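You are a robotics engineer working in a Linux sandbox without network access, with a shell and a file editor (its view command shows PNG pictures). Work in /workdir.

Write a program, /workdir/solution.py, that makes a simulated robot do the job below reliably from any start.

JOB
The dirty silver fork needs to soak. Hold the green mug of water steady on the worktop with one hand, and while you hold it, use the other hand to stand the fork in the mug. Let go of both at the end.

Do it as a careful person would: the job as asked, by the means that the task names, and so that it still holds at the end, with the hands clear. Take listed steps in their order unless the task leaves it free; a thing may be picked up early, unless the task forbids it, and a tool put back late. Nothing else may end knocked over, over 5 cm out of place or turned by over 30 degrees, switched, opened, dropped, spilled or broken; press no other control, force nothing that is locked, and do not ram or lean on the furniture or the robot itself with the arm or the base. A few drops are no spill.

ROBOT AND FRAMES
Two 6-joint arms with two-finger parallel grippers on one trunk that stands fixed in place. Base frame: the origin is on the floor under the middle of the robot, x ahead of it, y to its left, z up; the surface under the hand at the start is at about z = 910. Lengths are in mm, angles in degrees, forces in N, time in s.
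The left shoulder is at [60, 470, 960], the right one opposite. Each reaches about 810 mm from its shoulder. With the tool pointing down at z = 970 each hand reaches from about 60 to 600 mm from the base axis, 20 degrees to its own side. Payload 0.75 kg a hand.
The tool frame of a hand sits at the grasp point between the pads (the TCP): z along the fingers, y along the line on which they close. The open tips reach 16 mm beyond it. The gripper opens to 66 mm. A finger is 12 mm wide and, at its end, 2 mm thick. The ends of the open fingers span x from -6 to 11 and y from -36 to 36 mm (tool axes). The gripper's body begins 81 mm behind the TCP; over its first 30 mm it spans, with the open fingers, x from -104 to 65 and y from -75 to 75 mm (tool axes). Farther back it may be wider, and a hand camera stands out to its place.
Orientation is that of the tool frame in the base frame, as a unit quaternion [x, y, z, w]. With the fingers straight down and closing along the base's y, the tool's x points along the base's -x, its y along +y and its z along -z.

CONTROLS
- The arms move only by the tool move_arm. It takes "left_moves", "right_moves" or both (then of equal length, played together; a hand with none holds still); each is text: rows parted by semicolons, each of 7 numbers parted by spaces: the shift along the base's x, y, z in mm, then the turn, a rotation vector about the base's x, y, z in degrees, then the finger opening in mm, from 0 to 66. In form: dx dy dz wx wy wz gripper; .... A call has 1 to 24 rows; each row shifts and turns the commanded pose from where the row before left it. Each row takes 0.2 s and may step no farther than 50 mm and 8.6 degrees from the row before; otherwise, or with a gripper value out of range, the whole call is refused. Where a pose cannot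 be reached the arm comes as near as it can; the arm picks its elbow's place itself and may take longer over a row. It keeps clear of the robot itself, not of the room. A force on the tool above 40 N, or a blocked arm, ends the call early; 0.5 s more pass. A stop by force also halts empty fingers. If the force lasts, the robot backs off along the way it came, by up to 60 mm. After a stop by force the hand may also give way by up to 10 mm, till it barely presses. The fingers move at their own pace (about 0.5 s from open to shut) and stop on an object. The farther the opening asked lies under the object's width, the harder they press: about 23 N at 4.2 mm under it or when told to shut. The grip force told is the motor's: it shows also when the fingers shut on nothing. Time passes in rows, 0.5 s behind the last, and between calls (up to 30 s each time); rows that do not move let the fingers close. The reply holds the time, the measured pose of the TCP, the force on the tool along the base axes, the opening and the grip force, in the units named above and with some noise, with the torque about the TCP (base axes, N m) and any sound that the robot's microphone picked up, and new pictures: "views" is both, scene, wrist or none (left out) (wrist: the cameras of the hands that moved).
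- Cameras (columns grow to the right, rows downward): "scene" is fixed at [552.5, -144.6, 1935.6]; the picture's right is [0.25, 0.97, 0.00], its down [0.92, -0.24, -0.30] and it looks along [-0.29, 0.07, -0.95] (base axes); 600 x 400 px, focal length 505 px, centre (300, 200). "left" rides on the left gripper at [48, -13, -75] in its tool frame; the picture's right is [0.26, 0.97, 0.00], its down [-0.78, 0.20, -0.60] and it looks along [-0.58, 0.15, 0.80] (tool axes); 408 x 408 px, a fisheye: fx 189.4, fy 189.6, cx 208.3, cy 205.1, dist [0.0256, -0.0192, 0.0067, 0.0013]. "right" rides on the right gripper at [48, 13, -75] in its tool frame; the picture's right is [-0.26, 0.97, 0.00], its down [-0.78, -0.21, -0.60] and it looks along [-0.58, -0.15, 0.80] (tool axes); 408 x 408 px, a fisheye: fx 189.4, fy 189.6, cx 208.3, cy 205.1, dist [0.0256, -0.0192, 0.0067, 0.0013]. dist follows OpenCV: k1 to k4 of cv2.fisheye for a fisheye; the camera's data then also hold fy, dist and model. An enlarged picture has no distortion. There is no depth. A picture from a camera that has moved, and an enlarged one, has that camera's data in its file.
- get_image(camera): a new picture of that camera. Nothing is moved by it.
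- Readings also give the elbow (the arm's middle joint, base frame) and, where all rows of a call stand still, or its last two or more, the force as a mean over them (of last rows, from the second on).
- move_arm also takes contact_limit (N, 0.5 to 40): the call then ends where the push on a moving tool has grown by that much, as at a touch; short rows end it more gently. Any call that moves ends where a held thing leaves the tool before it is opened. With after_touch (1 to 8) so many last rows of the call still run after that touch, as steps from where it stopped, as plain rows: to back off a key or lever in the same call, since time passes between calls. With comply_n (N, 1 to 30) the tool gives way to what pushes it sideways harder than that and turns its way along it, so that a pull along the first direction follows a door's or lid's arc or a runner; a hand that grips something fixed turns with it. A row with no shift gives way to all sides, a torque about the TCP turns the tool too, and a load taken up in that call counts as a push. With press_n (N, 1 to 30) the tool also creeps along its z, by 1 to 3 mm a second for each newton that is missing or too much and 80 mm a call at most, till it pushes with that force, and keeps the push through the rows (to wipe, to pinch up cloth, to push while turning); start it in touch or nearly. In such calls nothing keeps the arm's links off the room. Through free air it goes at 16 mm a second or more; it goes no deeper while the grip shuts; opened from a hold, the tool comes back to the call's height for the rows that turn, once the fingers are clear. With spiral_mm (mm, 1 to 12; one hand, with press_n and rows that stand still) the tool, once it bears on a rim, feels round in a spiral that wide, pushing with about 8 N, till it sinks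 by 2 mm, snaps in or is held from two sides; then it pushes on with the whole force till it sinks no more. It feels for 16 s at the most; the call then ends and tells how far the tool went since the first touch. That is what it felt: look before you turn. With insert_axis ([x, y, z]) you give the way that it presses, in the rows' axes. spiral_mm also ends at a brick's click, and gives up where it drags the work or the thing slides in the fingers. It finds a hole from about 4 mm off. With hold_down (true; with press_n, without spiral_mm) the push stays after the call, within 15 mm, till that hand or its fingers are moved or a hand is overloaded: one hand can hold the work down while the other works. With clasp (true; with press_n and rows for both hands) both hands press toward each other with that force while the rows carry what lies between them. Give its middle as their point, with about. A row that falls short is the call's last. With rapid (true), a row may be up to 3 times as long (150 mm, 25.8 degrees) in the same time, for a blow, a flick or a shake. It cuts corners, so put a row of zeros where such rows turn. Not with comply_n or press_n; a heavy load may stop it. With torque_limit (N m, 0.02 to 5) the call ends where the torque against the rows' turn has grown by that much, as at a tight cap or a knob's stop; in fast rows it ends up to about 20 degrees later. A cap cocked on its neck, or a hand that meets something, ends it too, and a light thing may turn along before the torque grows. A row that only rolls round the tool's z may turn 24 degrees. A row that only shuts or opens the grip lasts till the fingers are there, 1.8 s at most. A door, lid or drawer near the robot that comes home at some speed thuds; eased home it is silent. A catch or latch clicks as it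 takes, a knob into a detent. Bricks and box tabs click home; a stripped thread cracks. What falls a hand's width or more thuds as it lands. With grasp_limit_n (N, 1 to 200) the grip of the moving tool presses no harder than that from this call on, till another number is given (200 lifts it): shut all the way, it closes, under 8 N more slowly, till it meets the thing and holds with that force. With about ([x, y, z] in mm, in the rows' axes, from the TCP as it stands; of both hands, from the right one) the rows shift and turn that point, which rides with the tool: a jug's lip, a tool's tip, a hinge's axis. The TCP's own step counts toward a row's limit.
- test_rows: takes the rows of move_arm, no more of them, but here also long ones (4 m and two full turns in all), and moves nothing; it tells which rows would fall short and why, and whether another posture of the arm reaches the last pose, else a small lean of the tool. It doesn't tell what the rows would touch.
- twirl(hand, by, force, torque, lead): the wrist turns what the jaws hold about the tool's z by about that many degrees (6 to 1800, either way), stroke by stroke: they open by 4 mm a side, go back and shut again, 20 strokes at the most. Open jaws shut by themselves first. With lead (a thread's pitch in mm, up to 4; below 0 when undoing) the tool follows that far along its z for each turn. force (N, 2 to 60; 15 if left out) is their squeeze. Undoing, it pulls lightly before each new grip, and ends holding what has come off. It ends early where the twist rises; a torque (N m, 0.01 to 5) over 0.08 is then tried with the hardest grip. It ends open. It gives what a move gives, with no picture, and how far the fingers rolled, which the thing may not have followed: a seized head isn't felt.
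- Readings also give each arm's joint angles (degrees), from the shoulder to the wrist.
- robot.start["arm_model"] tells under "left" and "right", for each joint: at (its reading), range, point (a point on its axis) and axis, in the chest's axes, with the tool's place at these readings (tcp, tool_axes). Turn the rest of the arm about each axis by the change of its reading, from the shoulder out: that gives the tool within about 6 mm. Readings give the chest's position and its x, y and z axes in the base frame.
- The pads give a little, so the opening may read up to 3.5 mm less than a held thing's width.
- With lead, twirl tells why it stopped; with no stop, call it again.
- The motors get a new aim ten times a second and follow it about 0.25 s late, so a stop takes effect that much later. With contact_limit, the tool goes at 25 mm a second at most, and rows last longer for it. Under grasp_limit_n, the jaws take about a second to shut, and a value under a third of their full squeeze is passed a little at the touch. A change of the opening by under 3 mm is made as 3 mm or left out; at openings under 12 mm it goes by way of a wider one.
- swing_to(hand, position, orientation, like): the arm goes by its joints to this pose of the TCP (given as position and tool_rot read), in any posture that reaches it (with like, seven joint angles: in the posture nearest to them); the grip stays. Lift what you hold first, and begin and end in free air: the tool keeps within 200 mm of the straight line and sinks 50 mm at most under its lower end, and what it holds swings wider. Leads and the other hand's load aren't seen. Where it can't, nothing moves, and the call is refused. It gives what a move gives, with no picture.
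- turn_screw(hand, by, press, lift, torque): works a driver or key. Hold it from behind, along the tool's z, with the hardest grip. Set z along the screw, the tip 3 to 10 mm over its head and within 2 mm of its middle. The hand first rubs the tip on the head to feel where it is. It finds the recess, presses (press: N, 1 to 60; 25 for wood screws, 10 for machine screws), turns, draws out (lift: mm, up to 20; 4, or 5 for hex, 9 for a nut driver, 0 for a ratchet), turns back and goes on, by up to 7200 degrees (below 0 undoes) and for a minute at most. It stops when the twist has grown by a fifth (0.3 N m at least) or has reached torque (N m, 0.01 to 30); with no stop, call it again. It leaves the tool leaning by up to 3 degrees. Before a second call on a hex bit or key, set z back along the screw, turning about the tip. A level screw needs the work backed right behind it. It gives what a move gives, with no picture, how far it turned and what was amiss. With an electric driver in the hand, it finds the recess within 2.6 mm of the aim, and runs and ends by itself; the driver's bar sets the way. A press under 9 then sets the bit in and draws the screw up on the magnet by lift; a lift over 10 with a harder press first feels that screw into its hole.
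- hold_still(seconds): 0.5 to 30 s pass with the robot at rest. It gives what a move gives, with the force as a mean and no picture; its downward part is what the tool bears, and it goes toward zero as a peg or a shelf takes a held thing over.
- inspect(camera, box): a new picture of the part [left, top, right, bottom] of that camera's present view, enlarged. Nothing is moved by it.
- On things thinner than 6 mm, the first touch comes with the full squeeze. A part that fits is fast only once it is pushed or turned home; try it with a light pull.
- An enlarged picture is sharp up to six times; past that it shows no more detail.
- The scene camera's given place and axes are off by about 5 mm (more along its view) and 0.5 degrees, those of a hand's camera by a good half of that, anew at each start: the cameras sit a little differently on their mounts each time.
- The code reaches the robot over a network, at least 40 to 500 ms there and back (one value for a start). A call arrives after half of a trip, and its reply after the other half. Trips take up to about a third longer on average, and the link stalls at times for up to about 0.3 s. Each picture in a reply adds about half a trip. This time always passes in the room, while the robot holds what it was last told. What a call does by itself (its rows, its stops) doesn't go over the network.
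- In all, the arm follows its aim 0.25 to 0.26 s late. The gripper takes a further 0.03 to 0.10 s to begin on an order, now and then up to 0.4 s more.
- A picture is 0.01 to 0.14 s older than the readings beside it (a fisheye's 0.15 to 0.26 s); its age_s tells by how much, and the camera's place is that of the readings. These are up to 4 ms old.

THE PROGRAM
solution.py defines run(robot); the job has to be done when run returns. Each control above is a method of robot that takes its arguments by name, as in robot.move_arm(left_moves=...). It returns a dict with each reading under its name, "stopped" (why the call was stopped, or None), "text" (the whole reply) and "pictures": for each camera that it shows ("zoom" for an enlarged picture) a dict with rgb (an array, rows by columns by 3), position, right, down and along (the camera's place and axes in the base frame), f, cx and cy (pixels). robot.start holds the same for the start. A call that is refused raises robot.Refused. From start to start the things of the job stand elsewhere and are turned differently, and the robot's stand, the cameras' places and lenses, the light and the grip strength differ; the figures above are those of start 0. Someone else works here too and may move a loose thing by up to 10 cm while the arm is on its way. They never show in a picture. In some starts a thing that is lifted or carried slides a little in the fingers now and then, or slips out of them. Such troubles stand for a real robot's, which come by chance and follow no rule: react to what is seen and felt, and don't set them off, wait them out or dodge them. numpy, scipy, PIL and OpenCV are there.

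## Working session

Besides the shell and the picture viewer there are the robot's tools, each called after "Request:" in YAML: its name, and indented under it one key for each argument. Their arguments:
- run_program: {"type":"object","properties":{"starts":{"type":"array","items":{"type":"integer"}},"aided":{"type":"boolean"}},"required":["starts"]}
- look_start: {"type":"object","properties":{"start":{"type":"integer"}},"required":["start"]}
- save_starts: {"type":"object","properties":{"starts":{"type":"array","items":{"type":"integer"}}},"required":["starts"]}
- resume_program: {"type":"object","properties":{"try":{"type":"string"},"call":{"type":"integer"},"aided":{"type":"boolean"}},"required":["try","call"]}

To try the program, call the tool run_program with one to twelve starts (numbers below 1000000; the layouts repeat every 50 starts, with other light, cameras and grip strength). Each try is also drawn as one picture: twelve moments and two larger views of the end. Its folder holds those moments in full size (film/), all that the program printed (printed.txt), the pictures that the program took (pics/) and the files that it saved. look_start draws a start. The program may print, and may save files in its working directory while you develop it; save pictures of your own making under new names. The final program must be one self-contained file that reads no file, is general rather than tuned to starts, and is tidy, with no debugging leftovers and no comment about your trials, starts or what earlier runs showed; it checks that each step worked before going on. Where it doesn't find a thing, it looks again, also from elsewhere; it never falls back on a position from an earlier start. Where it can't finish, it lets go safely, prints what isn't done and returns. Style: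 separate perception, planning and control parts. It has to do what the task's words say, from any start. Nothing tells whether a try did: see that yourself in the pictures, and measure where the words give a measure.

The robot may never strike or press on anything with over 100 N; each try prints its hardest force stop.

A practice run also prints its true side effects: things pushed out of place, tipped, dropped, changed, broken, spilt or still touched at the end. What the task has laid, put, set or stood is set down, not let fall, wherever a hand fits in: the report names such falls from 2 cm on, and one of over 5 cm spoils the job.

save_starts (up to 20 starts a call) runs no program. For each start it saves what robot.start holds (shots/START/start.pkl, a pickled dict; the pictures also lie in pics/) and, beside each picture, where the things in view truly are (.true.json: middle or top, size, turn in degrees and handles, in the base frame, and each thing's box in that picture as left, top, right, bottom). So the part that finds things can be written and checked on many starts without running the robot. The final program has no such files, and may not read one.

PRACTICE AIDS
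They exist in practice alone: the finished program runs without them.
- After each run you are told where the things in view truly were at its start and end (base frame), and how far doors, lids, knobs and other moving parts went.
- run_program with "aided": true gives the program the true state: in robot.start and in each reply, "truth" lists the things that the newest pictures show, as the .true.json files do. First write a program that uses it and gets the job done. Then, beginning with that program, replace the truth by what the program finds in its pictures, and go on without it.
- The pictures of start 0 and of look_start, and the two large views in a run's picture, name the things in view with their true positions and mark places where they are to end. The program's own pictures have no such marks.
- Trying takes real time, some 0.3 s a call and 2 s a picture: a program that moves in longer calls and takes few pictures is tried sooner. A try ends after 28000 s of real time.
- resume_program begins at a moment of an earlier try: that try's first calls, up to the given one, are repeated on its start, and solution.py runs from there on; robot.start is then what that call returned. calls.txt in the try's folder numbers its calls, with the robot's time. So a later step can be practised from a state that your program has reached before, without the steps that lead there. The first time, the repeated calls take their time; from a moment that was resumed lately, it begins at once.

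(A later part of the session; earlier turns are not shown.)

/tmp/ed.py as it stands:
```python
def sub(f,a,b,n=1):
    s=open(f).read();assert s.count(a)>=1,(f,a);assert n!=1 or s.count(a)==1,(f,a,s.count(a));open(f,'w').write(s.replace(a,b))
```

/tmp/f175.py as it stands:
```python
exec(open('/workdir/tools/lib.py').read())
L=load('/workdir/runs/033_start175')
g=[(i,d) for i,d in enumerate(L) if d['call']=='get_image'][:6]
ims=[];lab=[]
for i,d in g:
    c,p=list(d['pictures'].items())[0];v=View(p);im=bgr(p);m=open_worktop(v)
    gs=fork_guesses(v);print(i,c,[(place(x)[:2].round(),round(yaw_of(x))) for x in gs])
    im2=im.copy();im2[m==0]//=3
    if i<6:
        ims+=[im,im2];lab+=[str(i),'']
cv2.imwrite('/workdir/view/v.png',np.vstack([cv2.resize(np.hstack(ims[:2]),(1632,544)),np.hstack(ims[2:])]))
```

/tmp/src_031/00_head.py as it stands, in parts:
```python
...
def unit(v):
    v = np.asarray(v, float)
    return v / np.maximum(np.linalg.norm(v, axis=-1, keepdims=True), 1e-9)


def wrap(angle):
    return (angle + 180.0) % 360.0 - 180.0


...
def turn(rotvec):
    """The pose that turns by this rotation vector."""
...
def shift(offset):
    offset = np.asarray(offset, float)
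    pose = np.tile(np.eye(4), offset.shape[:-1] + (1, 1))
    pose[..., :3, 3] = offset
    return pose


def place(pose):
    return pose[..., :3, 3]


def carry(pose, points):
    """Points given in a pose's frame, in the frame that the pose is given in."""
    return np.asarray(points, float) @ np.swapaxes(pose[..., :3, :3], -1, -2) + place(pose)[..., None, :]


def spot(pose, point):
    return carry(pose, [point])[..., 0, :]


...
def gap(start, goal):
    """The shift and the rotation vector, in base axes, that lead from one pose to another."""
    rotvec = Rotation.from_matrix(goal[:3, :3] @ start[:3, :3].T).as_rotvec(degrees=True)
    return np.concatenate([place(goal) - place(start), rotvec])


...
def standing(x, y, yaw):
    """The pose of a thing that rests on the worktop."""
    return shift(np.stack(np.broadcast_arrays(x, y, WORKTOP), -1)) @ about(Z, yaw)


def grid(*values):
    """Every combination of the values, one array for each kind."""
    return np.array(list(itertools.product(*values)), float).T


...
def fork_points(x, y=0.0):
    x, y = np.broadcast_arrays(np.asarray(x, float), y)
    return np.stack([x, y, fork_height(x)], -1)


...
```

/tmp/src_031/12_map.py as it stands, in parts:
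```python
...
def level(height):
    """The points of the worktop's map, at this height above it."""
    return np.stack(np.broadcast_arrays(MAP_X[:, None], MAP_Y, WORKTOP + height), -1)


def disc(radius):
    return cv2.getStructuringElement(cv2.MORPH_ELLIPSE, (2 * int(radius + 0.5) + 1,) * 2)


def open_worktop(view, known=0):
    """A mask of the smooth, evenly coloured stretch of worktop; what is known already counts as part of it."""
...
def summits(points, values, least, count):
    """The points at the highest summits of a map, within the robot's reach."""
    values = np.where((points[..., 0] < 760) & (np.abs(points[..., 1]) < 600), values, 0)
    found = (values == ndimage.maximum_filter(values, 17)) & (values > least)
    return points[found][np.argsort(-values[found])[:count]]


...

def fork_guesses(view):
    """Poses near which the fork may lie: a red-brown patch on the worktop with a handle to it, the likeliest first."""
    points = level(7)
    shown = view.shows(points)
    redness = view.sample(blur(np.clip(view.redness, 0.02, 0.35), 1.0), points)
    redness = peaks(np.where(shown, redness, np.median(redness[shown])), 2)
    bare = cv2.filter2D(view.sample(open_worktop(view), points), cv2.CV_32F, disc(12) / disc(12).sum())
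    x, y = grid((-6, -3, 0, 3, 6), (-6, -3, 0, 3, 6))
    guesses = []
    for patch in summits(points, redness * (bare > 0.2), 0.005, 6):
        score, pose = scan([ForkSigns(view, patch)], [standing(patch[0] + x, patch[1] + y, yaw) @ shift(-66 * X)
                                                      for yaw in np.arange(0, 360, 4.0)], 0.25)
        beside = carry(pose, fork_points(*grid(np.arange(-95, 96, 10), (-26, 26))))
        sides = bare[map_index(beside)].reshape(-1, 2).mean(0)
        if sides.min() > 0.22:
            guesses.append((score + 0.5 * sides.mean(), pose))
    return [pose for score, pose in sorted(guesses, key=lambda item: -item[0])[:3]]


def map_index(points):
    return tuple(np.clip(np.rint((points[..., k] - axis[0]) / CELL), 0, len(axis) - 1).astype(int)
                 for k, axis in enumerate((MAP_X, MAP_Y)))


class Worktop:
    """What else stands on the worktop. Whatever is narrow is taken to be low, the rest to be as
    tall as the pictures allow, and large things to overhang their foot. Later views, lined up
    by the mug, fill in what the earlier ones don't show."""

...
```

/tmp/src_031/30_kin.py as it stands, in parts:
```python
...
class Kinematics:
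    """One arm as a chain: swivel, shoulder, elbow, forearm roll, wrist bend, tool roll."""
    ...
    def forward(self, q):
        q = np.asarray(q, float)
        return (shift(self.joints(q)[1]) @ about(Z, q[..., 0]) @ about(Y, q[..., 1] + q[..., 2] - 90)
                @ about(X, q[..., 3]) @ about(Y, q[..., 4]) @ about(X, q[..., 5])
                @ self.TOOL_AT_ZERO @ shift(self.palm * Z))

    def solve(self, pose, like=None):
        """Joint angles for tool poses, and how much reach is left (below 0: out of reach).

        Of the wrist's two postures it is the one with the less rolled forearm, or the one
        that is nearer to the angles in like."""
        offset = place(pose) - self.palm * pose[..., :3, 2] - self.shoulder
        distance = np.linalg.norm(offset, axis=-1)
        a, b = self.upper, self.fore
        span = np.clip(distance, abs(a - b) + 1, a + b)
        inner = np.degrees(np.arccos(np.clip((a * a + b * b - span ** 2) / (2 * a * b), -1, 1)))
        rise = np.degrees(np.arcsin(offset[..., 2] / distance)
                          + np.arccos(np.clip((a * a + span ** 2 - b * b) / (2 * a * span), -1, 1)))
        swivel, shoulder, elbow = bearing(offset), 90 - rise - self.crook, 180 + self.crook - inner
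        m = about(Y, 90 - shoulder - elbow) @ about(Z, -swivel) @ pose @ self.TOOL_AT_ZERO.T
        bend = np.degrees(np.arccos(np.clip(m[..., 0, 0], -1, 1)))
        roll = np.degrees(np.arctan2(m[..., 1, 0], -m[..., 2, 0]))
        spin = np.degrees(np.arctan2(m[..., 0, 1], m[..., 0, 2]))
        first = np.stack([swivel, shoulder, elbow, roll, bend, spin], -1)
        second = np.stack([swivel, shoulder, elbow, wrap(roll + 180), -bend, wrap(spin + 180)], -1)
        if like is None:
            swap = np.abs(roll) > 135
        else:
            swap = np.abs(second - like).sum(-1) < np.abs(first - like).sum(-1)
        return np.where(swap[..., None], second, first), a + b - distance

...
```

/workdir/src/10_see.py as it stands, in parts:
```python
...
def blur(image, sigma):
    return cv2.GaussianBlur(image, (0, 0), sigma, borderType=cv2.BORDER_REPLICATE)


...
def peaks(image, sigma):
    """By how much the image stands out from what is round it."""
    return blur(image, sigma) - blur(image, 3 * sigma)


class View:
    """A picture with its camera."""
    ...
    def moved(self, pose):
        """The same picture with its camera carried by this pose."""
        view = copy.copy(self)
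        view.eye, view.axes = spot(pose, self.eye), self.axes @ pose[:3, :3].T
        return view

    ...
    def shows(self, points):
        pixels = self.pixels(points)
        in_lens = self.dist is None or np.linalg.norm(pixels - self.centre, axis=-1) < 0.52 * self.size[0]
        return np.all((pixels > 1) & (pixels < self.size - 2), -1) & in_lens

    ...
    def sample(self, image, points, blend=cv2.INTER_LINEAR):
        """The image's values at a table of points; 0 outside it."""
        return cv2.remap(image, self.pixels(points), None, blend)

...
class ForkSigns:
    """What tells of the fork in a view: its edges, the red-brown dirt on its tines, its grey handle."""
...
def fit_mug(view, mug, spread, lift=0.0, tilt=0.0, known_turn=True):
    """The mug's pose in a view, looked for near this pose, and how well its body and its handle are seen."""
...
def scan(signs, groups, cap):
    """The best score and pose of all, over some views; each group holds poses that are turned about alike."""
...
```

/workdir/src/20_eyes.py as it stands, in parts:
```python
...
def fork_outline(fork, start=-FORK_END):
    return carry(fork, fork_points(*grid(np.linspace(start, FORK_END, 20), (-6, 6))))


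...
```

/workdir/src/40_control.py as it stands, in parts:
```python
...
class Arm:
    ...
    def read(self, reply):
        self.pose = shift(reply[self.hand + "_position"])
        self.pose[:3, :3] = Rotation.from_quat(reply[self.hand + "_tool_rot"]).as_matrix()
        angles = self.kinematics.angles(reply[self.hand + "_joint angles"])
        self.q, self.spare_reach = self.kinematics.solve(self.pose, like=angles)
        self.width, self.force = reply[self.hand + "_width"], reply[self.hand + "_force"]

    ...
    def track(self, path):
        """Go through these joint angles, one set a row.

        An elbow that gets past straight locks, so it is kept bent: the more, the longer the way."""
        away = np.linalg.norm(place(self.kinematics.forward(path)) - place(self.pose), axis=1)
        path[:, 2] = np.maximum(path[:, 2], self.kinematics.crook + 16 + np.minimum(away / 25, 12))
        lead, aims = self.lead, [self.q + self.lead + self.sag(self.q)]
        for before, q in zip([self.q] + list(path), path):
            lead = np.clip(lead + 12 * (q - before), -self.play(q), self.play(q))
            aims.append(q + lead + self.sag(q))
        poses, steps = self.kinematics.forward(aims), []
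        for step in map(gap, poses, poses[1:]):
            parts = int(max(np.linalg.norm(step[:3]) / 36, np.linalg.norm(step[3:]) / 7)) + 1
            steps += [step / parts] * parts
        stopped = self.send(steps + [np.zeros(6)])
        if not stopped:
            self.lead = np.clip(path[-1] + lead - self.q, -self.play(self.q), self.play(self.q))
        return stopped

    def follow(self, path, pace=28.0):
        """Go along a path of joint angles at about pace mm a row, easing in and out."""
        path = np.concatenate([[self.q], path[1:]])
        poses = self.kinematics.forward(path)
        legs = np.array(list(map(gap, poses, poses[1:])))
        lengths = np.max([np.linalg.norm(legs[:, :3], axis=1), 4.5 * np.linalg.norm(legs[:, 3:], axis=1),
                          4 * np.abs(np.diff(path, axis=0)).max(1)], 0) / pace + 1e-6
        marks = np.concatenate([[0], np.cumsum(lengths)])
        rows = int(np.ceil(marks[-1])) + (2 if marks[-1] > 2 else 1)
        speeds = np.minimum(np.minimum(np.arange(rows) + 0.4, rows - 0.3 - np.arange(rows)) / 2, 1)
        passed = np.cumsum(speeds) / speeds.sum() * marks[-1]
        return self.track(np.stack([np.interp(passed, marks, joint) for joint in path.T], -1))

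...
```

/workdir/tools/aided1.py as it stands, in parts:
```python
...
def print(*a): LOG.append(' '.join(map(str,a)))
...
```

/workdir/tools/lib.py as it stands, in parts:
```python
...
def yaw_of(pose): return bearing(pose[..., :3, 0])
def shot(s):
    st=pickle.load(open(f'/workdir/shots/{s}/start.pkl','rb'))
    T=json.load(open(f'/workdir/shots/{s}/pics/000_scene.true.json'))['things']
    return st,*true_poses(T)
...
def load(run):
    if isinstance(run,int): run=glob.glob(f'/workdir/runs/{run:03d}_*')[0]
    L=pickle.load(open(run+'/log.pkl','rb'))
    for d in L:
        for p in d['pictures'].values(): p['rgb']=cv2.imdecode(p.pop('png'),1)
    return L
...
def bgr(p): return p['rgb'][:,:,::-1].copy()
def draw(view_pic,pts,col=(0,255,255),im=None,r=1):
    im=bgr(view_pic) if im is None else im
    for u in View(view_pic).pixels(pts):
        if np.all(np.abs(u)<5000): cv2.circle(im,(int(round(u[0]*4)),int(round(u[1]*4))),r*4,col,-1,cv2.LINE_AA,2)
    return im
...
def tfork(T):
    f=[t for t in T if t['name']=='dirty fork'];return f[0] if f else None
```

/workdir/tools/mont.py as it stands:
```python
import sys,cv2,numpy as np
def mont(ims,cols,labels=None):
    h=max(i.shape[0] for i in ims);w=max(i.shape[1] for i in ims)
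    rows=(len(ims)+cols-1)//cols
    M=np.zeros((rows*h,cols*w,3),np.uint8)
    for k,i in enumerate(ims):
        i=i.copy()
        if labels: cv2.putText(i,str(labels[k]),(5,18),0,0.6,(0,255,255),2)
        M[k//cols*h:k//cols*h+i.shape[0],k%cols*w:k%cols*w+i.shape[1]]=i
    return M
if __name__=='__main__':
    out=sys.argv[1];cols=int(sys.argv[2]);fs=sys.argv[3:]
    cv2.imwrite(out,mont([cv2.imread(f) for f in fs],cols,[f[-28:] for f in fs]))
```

View /workdir/runs/033_start202/film.png

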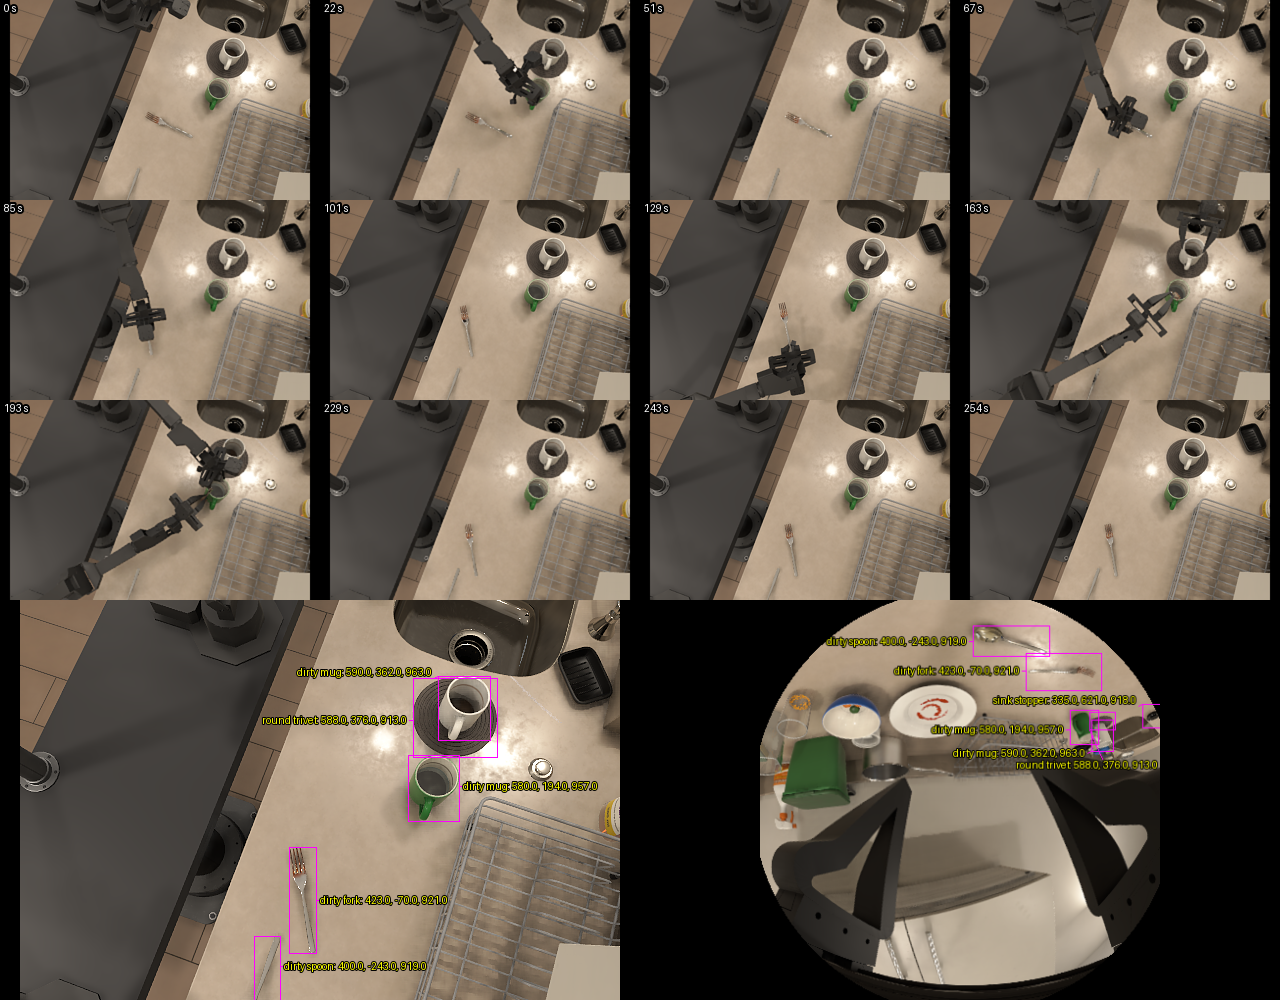

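```bash
cd /workdir && cp -r src /tmp/src_033 && cat /tmp/ed.py && python3 - <<'E'
exec(open('/tmp/ed.py').read())
sub('src/30_kin.py','''    def solve(self, pose, like=None):
        """Joint angles for tool poses, and how much reach is left (below 0: out of reach).

        Of the wrist's two postures it is the one with the less rolled forearm, or the one
        that is nearer to the angles in like."""''','''    def solve(self, pose, like=None, least_bend=0.0):
        """Joint angles for tool poses, and how much reach is left (below 0: out of reach).

        Of the wrist's two postures it is the one with the less rolled forearm, or the one
        that is nearer to the angles in like. The tool stays short of a pose for which the
        elbow would be bent by less than least_bend."""''')
sub('src/30_kin.py','''        span = np.clip(distance, abs(a - b) + 1, a + b)
''','''        span = np.clip(distance, abs(a - b) + 1, np.sqrt(a * a + b * b + 2 * a * b * np.cos(np.radians(least_bend))))
''')
sub('src/40_control.py','''        away = np.linalg.norm(place(self.kinematics.forward(path)) - place(self.pose), axis=1)
        path[:, 2] = np.maximum(path[:, 2], self.kinematics.crook + 16 + np.minimum(away / 25, 12))
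''','''        poses = self.kinematics.forward(path)
        bend = 16 + np.minimum(np.linalg.norm(place(poses) - place(self.pose), axis=1) / 25, 12)
        stretched = path[:, 2] < self.kinematics.crook + bend
        path[stretched] = self.kinematics.solve(poses, path, bend)[0][stretched]
''')
E
python3 - <<'E'
exec(open('/workdir/tools/lib.py').read())
st,_,_=shot(2)
k=Kinematics('right',st)
q=np.array([[48,52,20,103,12,-101.],[48,52,30,60,40,-101.]])
P=k.forward(q)
q2=k.solve(P,q,np.array([28.,28]))[0]
print(q2,[gap(a,b) for a,b in zip(P,k.forward(q2))],k.crook,k.low,k.high)
E
python3 /tmp/f175.py
```

```text
def sub(f,a,b,n=1):
    s=open(f).read();assert s.count(a)>=1,(f,a);assert n!=1 or s.count(a)==1,(f,a,s.count(a));open(f,'w').write(s.replace(a,b))
[[  48.    42.5   39.2  136.2   17.  -135.2]
 [  48.    47.4   39.2   65.1   37.9 -107.6]] [array([-10. , -11.1,  -6.2,   0. ,  -0. ,   0. ]), array([-6.3, -7. , -3. , -0. ,  0. ,  0. ])] 11.216137450993374 [-175. -104.    2. -175. -105. -175.] [175.  70. 178. 175. 126. 175.]
3 scene []
4 left [(array([464.,  44.]), 88), (array([467.,  50.]), -76)]
5 right [(array([ 485., -343.]), -52)]
16 scene []
17 left [(array([503., 115.]), -8), (array([603., 152.]), -88)]
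18 right []
```

View /workdir/view/v.png

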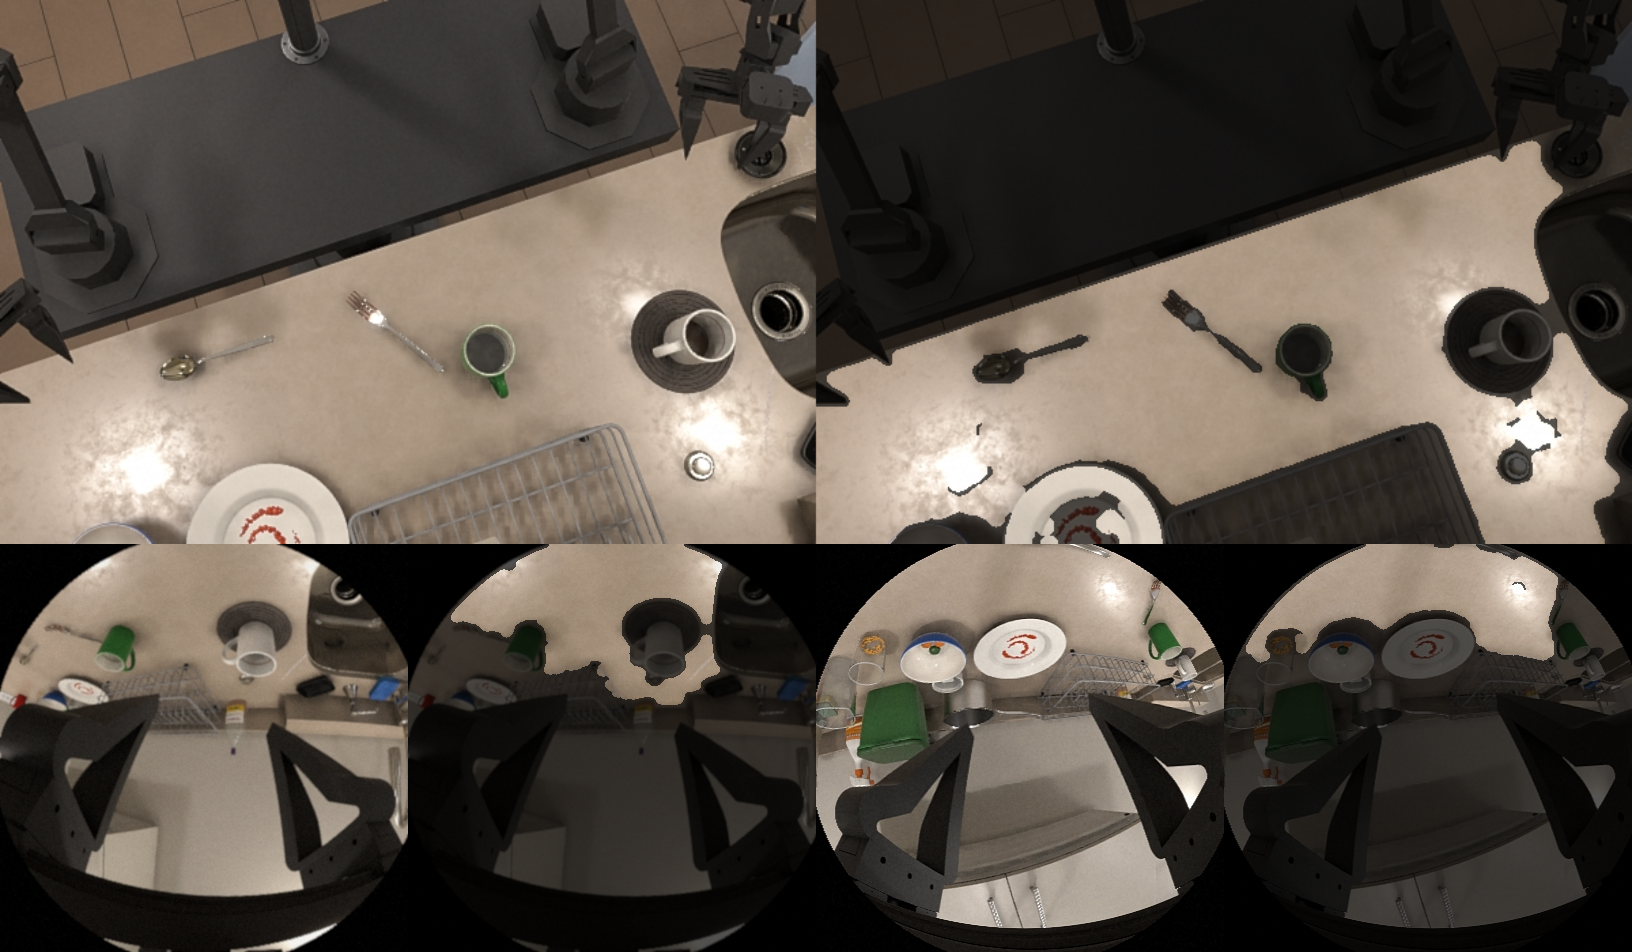

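```bash
cd /workdir && cat > /tmp/mkscenes.py <<'E'
exec(open('/workdir/tools/lib.py').read())
import os
out=[]
for run in sorted(glob.glob('/workdir/runs/0*')):
    if not os.path.exists(run+'/log.pkl') or int(os.path.basename(run)[:3])<18: continue
    L=pickle.load(open(run+'/log.pkl','rb'));last=None
    for i,d in enumerate(L):
        if d['call']=='get_image' and 'scene' in d['pictures'] and d['tag']=='survey' and d.get('truth'):
            f=tfork(d['truth'])
            if f is None or f['foot_top_z'][0]>913: continue
            key=tuple(np.round(np.array(f['centre'])/10))
            if key==last: continue
            last=key
            p=d['pictures']['scene'];p['rgb']=cv2.imdecode(p.pop('png'),1)
            out.append((os.path.basename(run),i,p,f))
pickle.dump(out,open('/tmp/scenes.pkl','wb'));print(len(out))
E
python3 /tmp/mkscenes.py
python3 - <<'E'
import re,glob,numpy as np
# scene zoom fits in survey: (outline,dirt) with distance to truth
exec(open('/workdir/tools/lib.py').read())
import os
pos=[];neg=[]
for run in sorted(glob.glob('/workdir/runs/0*')):
    if not os.path.exists(run+'/log.pkl') or int(os.path.basename(run)[:3])<26: continue
    L=pickle.load(open(run+'/log.pkl','rb'))
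    for d in L:
        if d['call']=='note' and d.get('fit')=='fit_fork' and d['tag']=='survey':
            z=L[d['views'][0][0]];scene=z['kw'].get('camera')=='scene'
            f=tfork(z['truth']) if z.get('truth') else None
            r=d['result']
            ok=f is not None and np.linalg.norm(place(r[0])[:2]-f['centre'][:2])<30 and abs(wrap(yaw_of(r[0])-f['yaw']))<30
            (pos if ok else neg).append((scene,r[1],r[2],os.path.basename(run),d['views'][0][0]))
P=np.array([p[1:3] for p in pos if p[0]]);np.set_printoptions(precision=2)
print(len(P),np.percentile(P,[0,2,10,50,90],axis=0).T)
print([ (round(a,2),round(b,2),r,i) for s,a,b,r,i in pos if not s])
print([ (s,round(a,2),round(b,2),r[4:],i) for s,a,b,r,i in neg][:40])
E
```

```text
218
146 [[0.49 0.53 0.58 0.65 0.74]
 [0.26 0.4  0.44 0.5  0.57]]
[(np.float64(0.64), np.float64(0.42), '028_start60', 16), (np.float64(0.64), np.float64(0.42), '031_start60', 16)]
[(True, np.float64(0.15), np.float64(0.65), 'start60', 8), (True, np.float64(-0.01), np.float64(0.22), 'start60', 10), (True, np.float64(0.08), np.float64(0.66), 'start60', 12), (False, np.float64(0.36), np.float64(-0.0), 'start60', 14), (True, np.float64(0.15), np.float64(0.65), 'start60', 8), (True, np.float64(-0.01), np.float64(0.22), 'start60', 10), (True, np.float64(0.08), np.float64(0.66), 'start60', 12), (False, np.float64(0.36), np.float64(-0.0), 'start60', 14), (True, np.float64(0.33), np.float64(-0.0), 'start85', 133), (True, np.float64(0.5), np.float64(0.06), 'start85', 135), (False, np.float64(0.19), np.float64(0.01), 'start85', 137), (False, np.float64(0.37), np.float64(-0.01), 'start85', 139), (False, np.float64(0.35), np.float64(-0.0), 'start85', 141), (False, np.float64(0.27), np.float64(0.0), 'start85', 143), (True, np.float64(0.15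), np.float64(0.01), 'start85', 150), (True, np.float64(0.51), np.float64(0.06), 'start85', 152), (False, np.float64(0.32), np.float64(0.01), 'start85', 154), (False, np.float64(0.2), np.float64(0.01), 'start85', 156), (False, np.float64(0.29), np.float64(0.01), 'start85', 158), (False, np.float64(0.29), np.float64(-0.0), 'start85', 160), (True, np.float64(0.26), np.float64(0.0), 'start85', 167), (True, np.float64(0.5), np.float64(0.07), 'start85', 169), (True, np.float64(0.51), np.float64(0.06), 'start85', 178), (False, np.float64(0.18), np.float64(0.0), 'start85', 180), (False, np.float64(0.35), np.float64(-0.0), 'start85', 182), (False, np.float64(0.26), np.float64(0.0), 'start85', 184), (True, np.float64(0.5), np.float64(0.06), 'start85', 191), (False, np.float64(0.21), np.float64(0.01), 'start85', 193), (False, np.float64(0.34), np.float64(0.01), 'start85', 195), (False, np.float64(0.33), np.float64(0.01), 'start85', 197), (False, np.float64(0.4), np.float64(0.01), 'start85', 199), (False, np.float64(0.48), np.float64(0.01), 'start85', 201), (True, np.float64(0.52), np.float64(0.06), 'start85', 208), (False, np.float64(0.37), np.float64(0.0), 'start85', 210), (True, np.float64(0.5), np.float64(0.05), 'start85', 219), (False, np.float64(0.36), np.float64(-0.0), 'start85', 221), (False, np.float64(0.25), np.float64(0.01), 'start85', 223), (False, np.float64(0.21), np.float64(-0.01), 'start85', 225), (False, np.float64(0.28), np.float64(0.0), 'start85', 227), (True, np.float64(0.49), np.float64(0.07), 'start85', 234)]
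```

```bash
cd /workdir && cat > /tmp/tg.py <<'E'
exec(open('/workdir/tools/lib.py').read())
S=pickle.load(open('/tmp/scenes.pkl','rb'))
def new_guesses(view,mode):
    points = level(7)
    shown = view.shows(points)
    redness = view.sample(blur(np.clip(view.redness, 0.02, 0.35), 1.0), points)
    redness = peaks(np.where(shown, redness, np.median(redness[shown])), 2)
    worktop = view.sample(open_worktop(view), points).astype(np.float32)
    bare = cv2.filter2D(worktop, -1, disc(12) / disc(12).sum())
    x, y = grid((-6, -3, 0, 3, 6), (-6, -3, 0, 3, 6))
    guesses = []
    a=summits(points, redness * (bare > 0.2), 0.005, 6); b=summits(points, -peaks(worktop,2.5) * (bare > 0.5), 0.15, 8)
    for patch in {0:a,1:b,2:np.concatenate([a,b])}[mode]:
        score, pose = scan([ForkSigns(view, patch)], [standing(patch[0] + x, patch[1] + y, yaw) @ shift(-66 * X)
                                                      for yaw in np.arange(0, 360, 4.0)], 0.25)
        beside = carry(pose, fork_points(*grid(np.arange(-95, 96, 10), (-26, 26))))
        sides = bare[map_index(beside)].reshape(-1, 2).mean(0)
        if sides.min() > 0.22:
            guesses.append((score + 0.5 * sides.mean(), pose))
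    return sorted(guesses, key=lambda item: -item[0])
from collections import Counter
C=[Counter() for _ in range(3)]
for name,i,p,f in S[int(sys.argv[1])::2]:
    v=View(p);res=[]
    for mode in (0,1):
        g=new_guesses(v,mode)
        ok=[k for k,(s,x) in enumerate(g) if np.linalg.norm(place(x)[:2]-f['centre'][:2])<32 and abs(wrap(yaw_of(x)-f['yaw']))<12]
        res.append(ok[0] if ok else -1);C[mode][res[-1]]+=1
    if res!=[0,0]: print(name,i,res,np.round(f['centre']),round(f['yaw']),flush=True)
print(C)
E
(python3 /tmp/tg.py 0 > /tmp/tg0.txt &  python3 /tmp/tg.py 1 > /tmp/tg1.txt; wait); cat /tmp/tg0.txt /tmp/tg1.txt
```

```text
018_start2 3 [0, 1] [455.  37. 921.] 173
019_start19 119 [-1, -1] [408. -33. 998.] 168
020_start23 3 [0, 1] [316. -41. 921.] 76
021_start10 3 [0, 2] [ 489. -225.  921.] 165
021_start2 3 [0, 1] [455.  37. 921.] 173
022_start2 3 [0, 1] [455.  37. 921.] 173
028_start60 3 [-1, 2] [ 489. -225.  921.] 165
029_start115 3 [0, 2] [ 505. -110.  921.] -132
031_start60 47 [0, 3] [319. -51. 921.] -95
033_start175 3 [-1, 0] [375. -15. 921.] -147
[Counter({0: 106, -1: 3}), Counter({0: 100, 1: 4, 2: 3, -1: 1, 3: 1}), Counter()]
018_start17 35 [0, 4] [468.   8. 921.] 2
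019_start18 46 [0, 1] [ 379. -119.  921.] -77
019_start19 34 [0, 4] [ 444. -222.  921.] -166
020_start19 34 [0, 4] [ 443. -224.  921.] -166
021_start15 3 [0, 4] [ 505. -110.  921.] -132
026_start29 43 [0, 2] [292. 149. 921.] 97
029_start102 3 [0, 1] [455.  37. 921.] 173
029_start55 32 [0, 1] [ 432. -105.  921.] -21
031_start60 3 [-1, 2] [ 489. -225.  921.] 165
031_start85 128 [-1, -1] [474. 103. 999.] -1
032_start124 37 [0, 3] [ 382. -124.  921.] -79
032_start136 3 [1, 2] [579. -37. 921.] 60
[Counter({0: 106, -1: 2, 1: 1}), Counter({0: 97, 4: 4, 1: 3, 2: 3, -1: 1, 3: 1}), Counter()]
```

```bash
cd /workdir && python3 - <<'E'
exec(open('/tmp/ed.py').read())
s=open('src/12_map.py').read()
a=s.index('def fork_guesses');b=s.index('def map_index')
s=s[:a]+'''def fork_guesses(view):
    """Poses near which the fork may lie, the likeliest first.

    Its head is a red-brown patch or, where a glint hides the colour, a spot on the bare worktop."""
    points = level(7)
    shown = view.shows(points)
    redness = view.sample(blur(np.clip(view.redness, 0.02, 0.35), 1.0), points)
    redness = peaks(np.where(shown, redness, np.median(redness[shown])), 2)
    worktop = view.sample(open_worktop(view), points).astype(np.float32)
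    bare = cv2.filter2D(worktop, -1, disc(12) / disc(12).sum())
    x, y = grid((-6, -3, 0, 3, 6), (-6, -3, 0, 3, 6))
    scored = []
    for head in [*summits(points, redness * (bare > 0.2), 0.005, 6),
                 *summits(points, -peaks(worktop, 2.5) * (bare > 0.5), 0.15, 8)]:
        score, pose = scan([ForkSigns(view, head)], [standing(head[0] + x, head[1] + y, yaw) @ shift(-66 * X)
                                                     for yaw in np.arange(0, 360, 4.0)], 0.25)
        beside = carry(pose, fork_points(*grid(np.arange(-95, 96, 10), (-26, 26))))
        sides = bare[map_index(beside)].reshape(-1, 2).mean(0)
        if sides.min() > 0.22:
            scored.append((score + 0.5 * sides.mean(), pose))
    guesses = []
    for _, pose in sorted(scored, key=lambda item: -item[0]):
        if all(np.abs(gap(pose, better)).max() > 15 for better in guesses):
            guesses.append(pose)
    return guesses[:4]


'''+s[b:]
open('src/12_map.py','w').write(s)
E
cat > /tmp/tg.py <<'E'
exec(open('/workdir/tools/lib.py').read())
S=pickle.load(open('/tmp/scenes.pkl','rb'))
from collections import Counter
C=Counter();t=time.time()
for name,i,p,f in S[int(sys.argv[1])::2]:
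    if f['centre'][2]>930: continue
    g=fork_guesses(View(p))
    ok=[k for k,x in enumerate(g) if np.linalg.norm(place(x)[:2]-f['centre'][:2])<32 and abs(wrap(yaw_of(x)-f['yaw']))<12]
    r=ok[0] if ok else -1;C[r]+=1
    if r: print(name,i,r,np.round(f['centre']),round(f['yaw']),[(place(x)[:2].round(),round(yaw_of(x))) for x in g],flush=True)
print(C,(time.time()-t)/109)
E
(python3 /tmp/tg.py 0 > /tmp/tg0.txt &  python3 /tmp/tg.py 1 > /tmp/tg1.txt; wait); cat /tmp/tg0.txt /tmp/tg1.txt
```

```text
021_start10 3 2 [ 489. -225.  921.] 165 [(array([ 425., -409.]), 100), (array([ 399., -406.]), -92), (array([ 485., -222.]), 164), (array([ 449., -491.]), -72)]
028_start60 3 3 [ 489. -225.  921.] 165 [(array([ 575., -461.]), 84), (array([ 417., -400.]), -88), (array([ 426., -407.]), 104), (array([ 492., -225.]), 160)]
Counter({0: 106, 2: 1, 3: 1}) 1.0007546123014677
031_start60 3 3 [ 489. -225.  921.] 165 [(array([ 575., -461.]), 84), (array([ 417., -400.]), -88), (array([ 426., -407.]), 104), (array([ 492., -225.]), 160)]
032_start136 3 2 [579. -37. 921.] 60 [(array([ 394., -227.]), -92), (array([ 394., -224.]), 88), (array([559., -51.]), 60), (array([457., 263.]), 88)]
Counter({0: 106, 3: 1, 2: 1}) 1.014590261179373
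```

```bash
cd /workdir && cat > /tmp/sg.py <<'E'
exec(open('/workdir/tools/lib.py').read())
S=pickle.load(open('/tmp/scenes.pkl','rb'))
ims=[]
for name,i,p,f in S:
    if (name,i) in (('028_start60',3),('032_start136',3)):
        v=View(p);im=bgr(p);m=open_worktop(v);im2=im.copy();im2[m==0]//=3
        for g in fork_guesses(v): draw(p,fork_outline(g)[::3],im=im2)
        ims.append(cv2.resize(np.hstack([im,im2]),None,fx=1.35,fy=1.35))
cv2.imwrite('/workdir/view/v.png',np.vstack(ims))
E
python3 /tmp/sg.py
```

```text
(no output)
```

View /workdir/view/v.png

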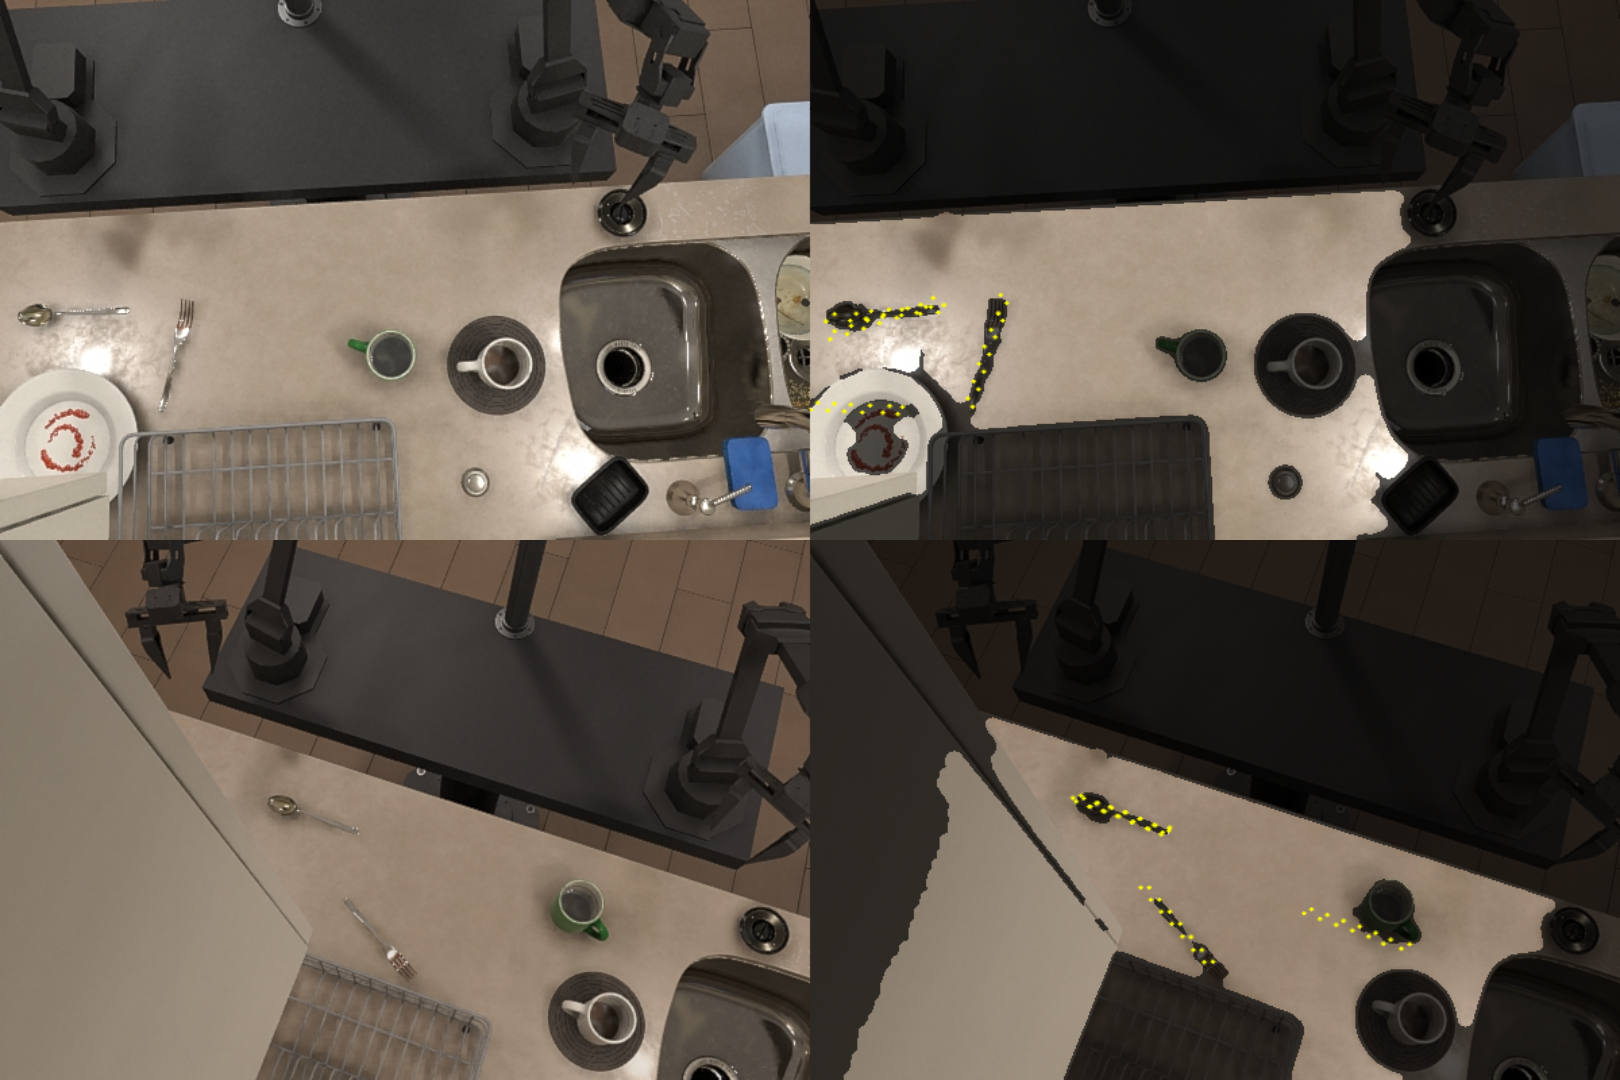

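```bash
cd /workdir && cat > /tmp/mkw.py <<'E'
exec(open('/workdir/tools/lib.py').read())
import os
out=[]
for run in sorted(glob.glob('/workdir/runs/0*')):
    if not os.path.exists(run+'/log.pkl') or int(os.path.basename(run)[:3]) not in (29,30,31,33): continue
    L=pickle.load(open(run+'/log.pkl','rb'))
    s=[i for i,d in enumerate(L) if d['call']=='note' and 'survey' in d]
    if not s: continue
    mug,fork=L[s[0]]['survey']
    for i,d in enumerate(L[:s[0]]):
        if d['call']=='get_image' and 'scene' not in d['pictures']:
            c,p=list(d['pictures'].items())[0];p['rgb']=cv2.imdecode(p.pop('png'),1)
            out.append((os.path.basename(run),i,c,p,mug,fork))
pickle.dump(out,open('/tmp/wrists.pkl','wb'));print(len(out))
E
python3 /tmp/mkw.py
cat > /tmp/tw.py <<'E'
exec(open('/workdir/tools/lib.py').read())
W=pickle.load(open('/tmp/wrists.pkl','rb'))
for name,i,c,p,mug,fork in W[int(sys.argv[1])::2]:
    v=View(p)
    if not v.shows(fork_outline(fork)).all(): print(name,c,'not in view');continue
    there,body,_=fit_mug(v,mug,22)
    ways=unit(spot(np.stack([there,mug]),50*Z)-v.eye)
    rot=shift(v.eye)@turn(np.degrees(np.cross(*ways))*(body>0.24))@shift(-v.eye)
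    sh=shift((place(mug)-place(there))*(body>0.24))
    res=[]
    for C in (np.eye(4),sh,rot):
        g=fork_guesses(v.moved(C))
        e=[(round(np.linalg.norm(spot(x,66*X)-spot(fork,66*X))),round(abs(wrap(yaw_of(x)-yaw_of(fork))))) for x in g]
        e=[x for x in e if x[1]<25]
        res.append(min(e) if e else None)
    print(name,c,round(body,2),(place(mug)-place(there))[:2].round(),res,flush=True)
E
(python3 /tmp/tw.py 0 > /tmp/tg0.txt &  python3 /tmp/tw.py 1 > /tmp/tg1.txt; wait); cat /tmp/tg0.txt /tmp/tg1.txt | cut -c10- | grep -v "not in view"; grep -c "not in view" /tmp/tg0.txt /tmp/tg1.txt
```

```text
114
102 left 0.37 [14. 18.] [(21, 5), (4, 5), (8, 5)]
115 left 0.33 [-21.  -7.] [(32, 8), (13, 12), (9, 12)]
152 left 0.4 [-9. 13.] [(15, 5), (3, 5), (9, 5)]
51 left 0.34 [12. 37.] [(69, 8), (33, 8), (9, 8)]
54 left 0.37 [-6. -4.] [None, (10, 7), (8, 7)]
55 left 0.29 [46.  0.] [(76, 4), (40, 4), (24, 8)]
56 left 0.32 [ 13. -23.] [(86, 5), (61, 1), (32, 5)]
61 left 0.31 [ 12. -11.] [(24, 11), (10, 11), (8, 11)]
64 left 0.4 [ 16. -38.] [(58, 1), (19, 1), (6, 1)]
66 left 0.38 [  3. -31.] [(66, 13), (31, 13), (4, 9)]
67 left 0.34 [-23.  27.] [(45, 8), (15, 8), (13, 8)]
68 left 0.43 [21. -8.] [(49, 5), (25, 1), (13, 5)]
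71 left 0.36 [ 24. -18.] [(92, 10), (65, 10), (42, 10)]
72 left 0.15 [ 1. 25.] [(156, 7), (156, 7), (156, 7)]
74 left 0.38 [ 36. -20.] [(69, 1), (37, 1), (25, 1)]
77 left 0.35 [-19.  37.] [(42, 4), (5, 4), (10, 4)]
60 left 0.33 [-15.  31.] [(106, 3), (71, 3), (38, 11)]
66 left 0.38 [  2. -31.] [(65, 13), (29, 13), (38, 17)]
72 left 0.15 [ 1. 24.] [(160, 7), (160, 7), (160, 7)]
78 left 0.4 [ 31. -36.] [(46, 15), (3, 15), (10, 19)]
79 left 0.44 [-8. -1.] [None, None, None]
80 left 0.34 [ 13. -39.] [None, None, None]
83 left 0.45 [3. 8.] [(13, 1), (12, 1), (15, 3)]
84 left 0.23 [-22.  25.] [(36, 16), (36, 16), (36, 16)]
85 left 0.42 [ 19. -17.] [(37, 13), (18, 13), (6, 13)]
86 left 0.27 [  3. -16.] [(50, 9), (34, 9), (14, 9)]
107 left 0.36 [14.  7.] [(23, 12), (19, 16), (9, 8)]
134 left 0.22 [-12.  25.] [(31, 12), (31, 12), (31, 12)]
138 left 0.13 [ -0. -14.] [(48, 3), (48, 3), (48, 3)]
139 left 0.35 [-4. 27.] [None, None, None]
150 left 0.38 [-14.   5.] [(18, 4), (10, 4), (13, 4)]
174 left 0.4 [ 18. -16.] [(48, 1), (24, 1), (12, 1)]
175 left 0.26 [-52.  47.] [(478, 15), (465, 13), None]
175 left 0.24 [-4. 19.] [None, None, None]
175 left 0.33 [-75.  12.] [None, None, None]
175 left 0.26 [-53.  47.] [None, (77, 5), None]
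175 left 0.24 [-5. 19.] [None, None, None]
175 left 0.32 [-75.  13.] [None, None, None]
175 left 0.27 [-52.  46.] [None, (490, 15), None]
175 left 0.24 [-4. 19.] [None, None, None]
175 left 0.32 [-75.  13.] [None, None, None]
175 left 0.27 [-52.  45.] [None, (74, 5), None]
175 left 0.24 [-5. 19.] [None, None, None]
175 left 0.32 [-75.  12.] [(12, 11), (81, 11), (85, 11)]
179 left 0.42 [-2.  9.] [(77, 11), (74, 11), (69, 11)]
185 left 0.4 [  4. -14.] [(38, 14), (21, 14), (15, 14)]
186 left 0.24 [ 16. -26.] [(63, 0), (38, 0), (11, 8)]
202 left 0.39 [16.  3.] [(12, 6), (6, 6), (6, 6)]
102 right 0.45 [-8. 12.] [(9, 1), (8, 1), (4, 3)]
115 right 0.29 [-28. -55.] [(33, 0), (29, 0), (6, 0)]
152 right 0.43 [-25.   9.] [(15, 5), (7, 3), (3, 1)]
51 right 0.36 [27. 42.] [(39, 0), (12, 0), (8, 4)]
54 right 0.4 [12. 35.] [(22, 3), (15, 3), (4, 3)]
55 right 0.36 [-2. -5.] [(13, 8), (18, 8), (15, 8)]
56 right 0.32 [40. 92.] [(70, 3), (40, 3), (14, 3)]
61 right 0.45 [-2.  8.] [(9, 5), (9, 5), (8, 5)]
64 right 0.39 [ 6. 43.] [(23, 7), (23, 7), (12, 7)]
66 right 0.42 [22. 14.] [None, None, None]
67 right 0.46 [-11. -33.] [(298, 16), (330, 16), (310, 16)]
68 right 0.45 [-19.   1.] [(17, 3), (21, 3), (15, 3)]
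71 right 0.44 [16. 21.] [(16, 2), (12, 2), (6, 2)]
72 right 0.34 [-3. 19.] [(19, 1), (13, 1), (11, 1)]
74 right 0.44 [-13.  32.] [(16, 3), (19, 3), (6, 1)]
77 right 0.4 [  2. -23.] [(6, 8), (19, 8), (8, 8)]
60 right 0.37 [-42. -51.] [(7, 3), (69, 3), (22, 3)]
66 right 0.42 [22. 13.] [(25, 3), (9, 5), (28, 5)]
72 right 0.37 [-2. 20.] [(22, 1), (10, 1), (10, 1)]
77 right 0.4 [  2. -22.] [(6, 8), (13, 4), (8, 8)]
78 right 0.32 [-18. -31.] [(11, 1), (17, 1), (5, 1)]
79 right 0.15 [41. 60.] [(104, 3), (104, 3), (104, 3)]
80 right 0.37 [ 4. 61.] [(34, 7), (29, 7), (8, 3)]
83 right 0.37 [14. 54.] [(39, 3), (18, 3), (10, 3)]
84 right 0.19 [19. 63.] [(59, 4), (59, 4), (59, 4)]
85 right 0.39 [  3. -39.] [(19, 9), (22, 9), (2, 9)]
86 right 0.2 [-16. -49.] [(61, 1), (61, 1), (61, 1)]
107 right 0.42 [ 23. -35.] [(23, 8), (19, 4), (2, 0)]
134 right 0.16 [29. 65.] [(60, 8), (60, 8), (60, 8)]
138 right 0.36 [-15.  77.] [(67, 1), (27, 1), (27, 1)]
139 right 0.4 [38. 34.] [(40, 16), (12, 20), (6, 16)]
150 right 0.36 [38. 48.] [(37, 0), (27, 0), (8, 4)]
174 right 0.44 [-34.  34.] [(33, 3), (14, 3), (6, 1)]
175 right 0.43 [28. 25.] [None, None, None]
175 right 0.34 [15. 12.] [None, None, None]
175 right 0.33 [32.  1.] [None, None, None]
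175 right 0.43 [28. 26.] [None, None, None]
175 right 0.34 [15. 12.] [None, None, None]
175 right 0.37 [31. -1.] [None, None, None]
175 right 0.43 [28. 26.] [None, None, None]
175 right 0.34 [15. 12.] [None, None, None]
175 right 0.36 [31.  0.] [None, None, None]
175 right 0.42 [28. 25.] [None, None, None]
175 right 0.34 [15. 12.] [None, None, None]
175 right 0.37 [31. -0.] [None, None, None]
179 right 0.16 [42. 63.] [(105, 3), (105, 3), (105, 3)]
185 right 0.38 [-13. -36.] [(22, 10), (18, 10), (5, 10)]
186 right 0.19 [  3. -51.] [(56, 0), (56, 0), (56, 0)]
202 right 0.43 [-15.  -4.] [(13, 2), (9, 2), (10, 2)]
/tmp/tg0.txt:9
/tmp/tg1.txt:8
```

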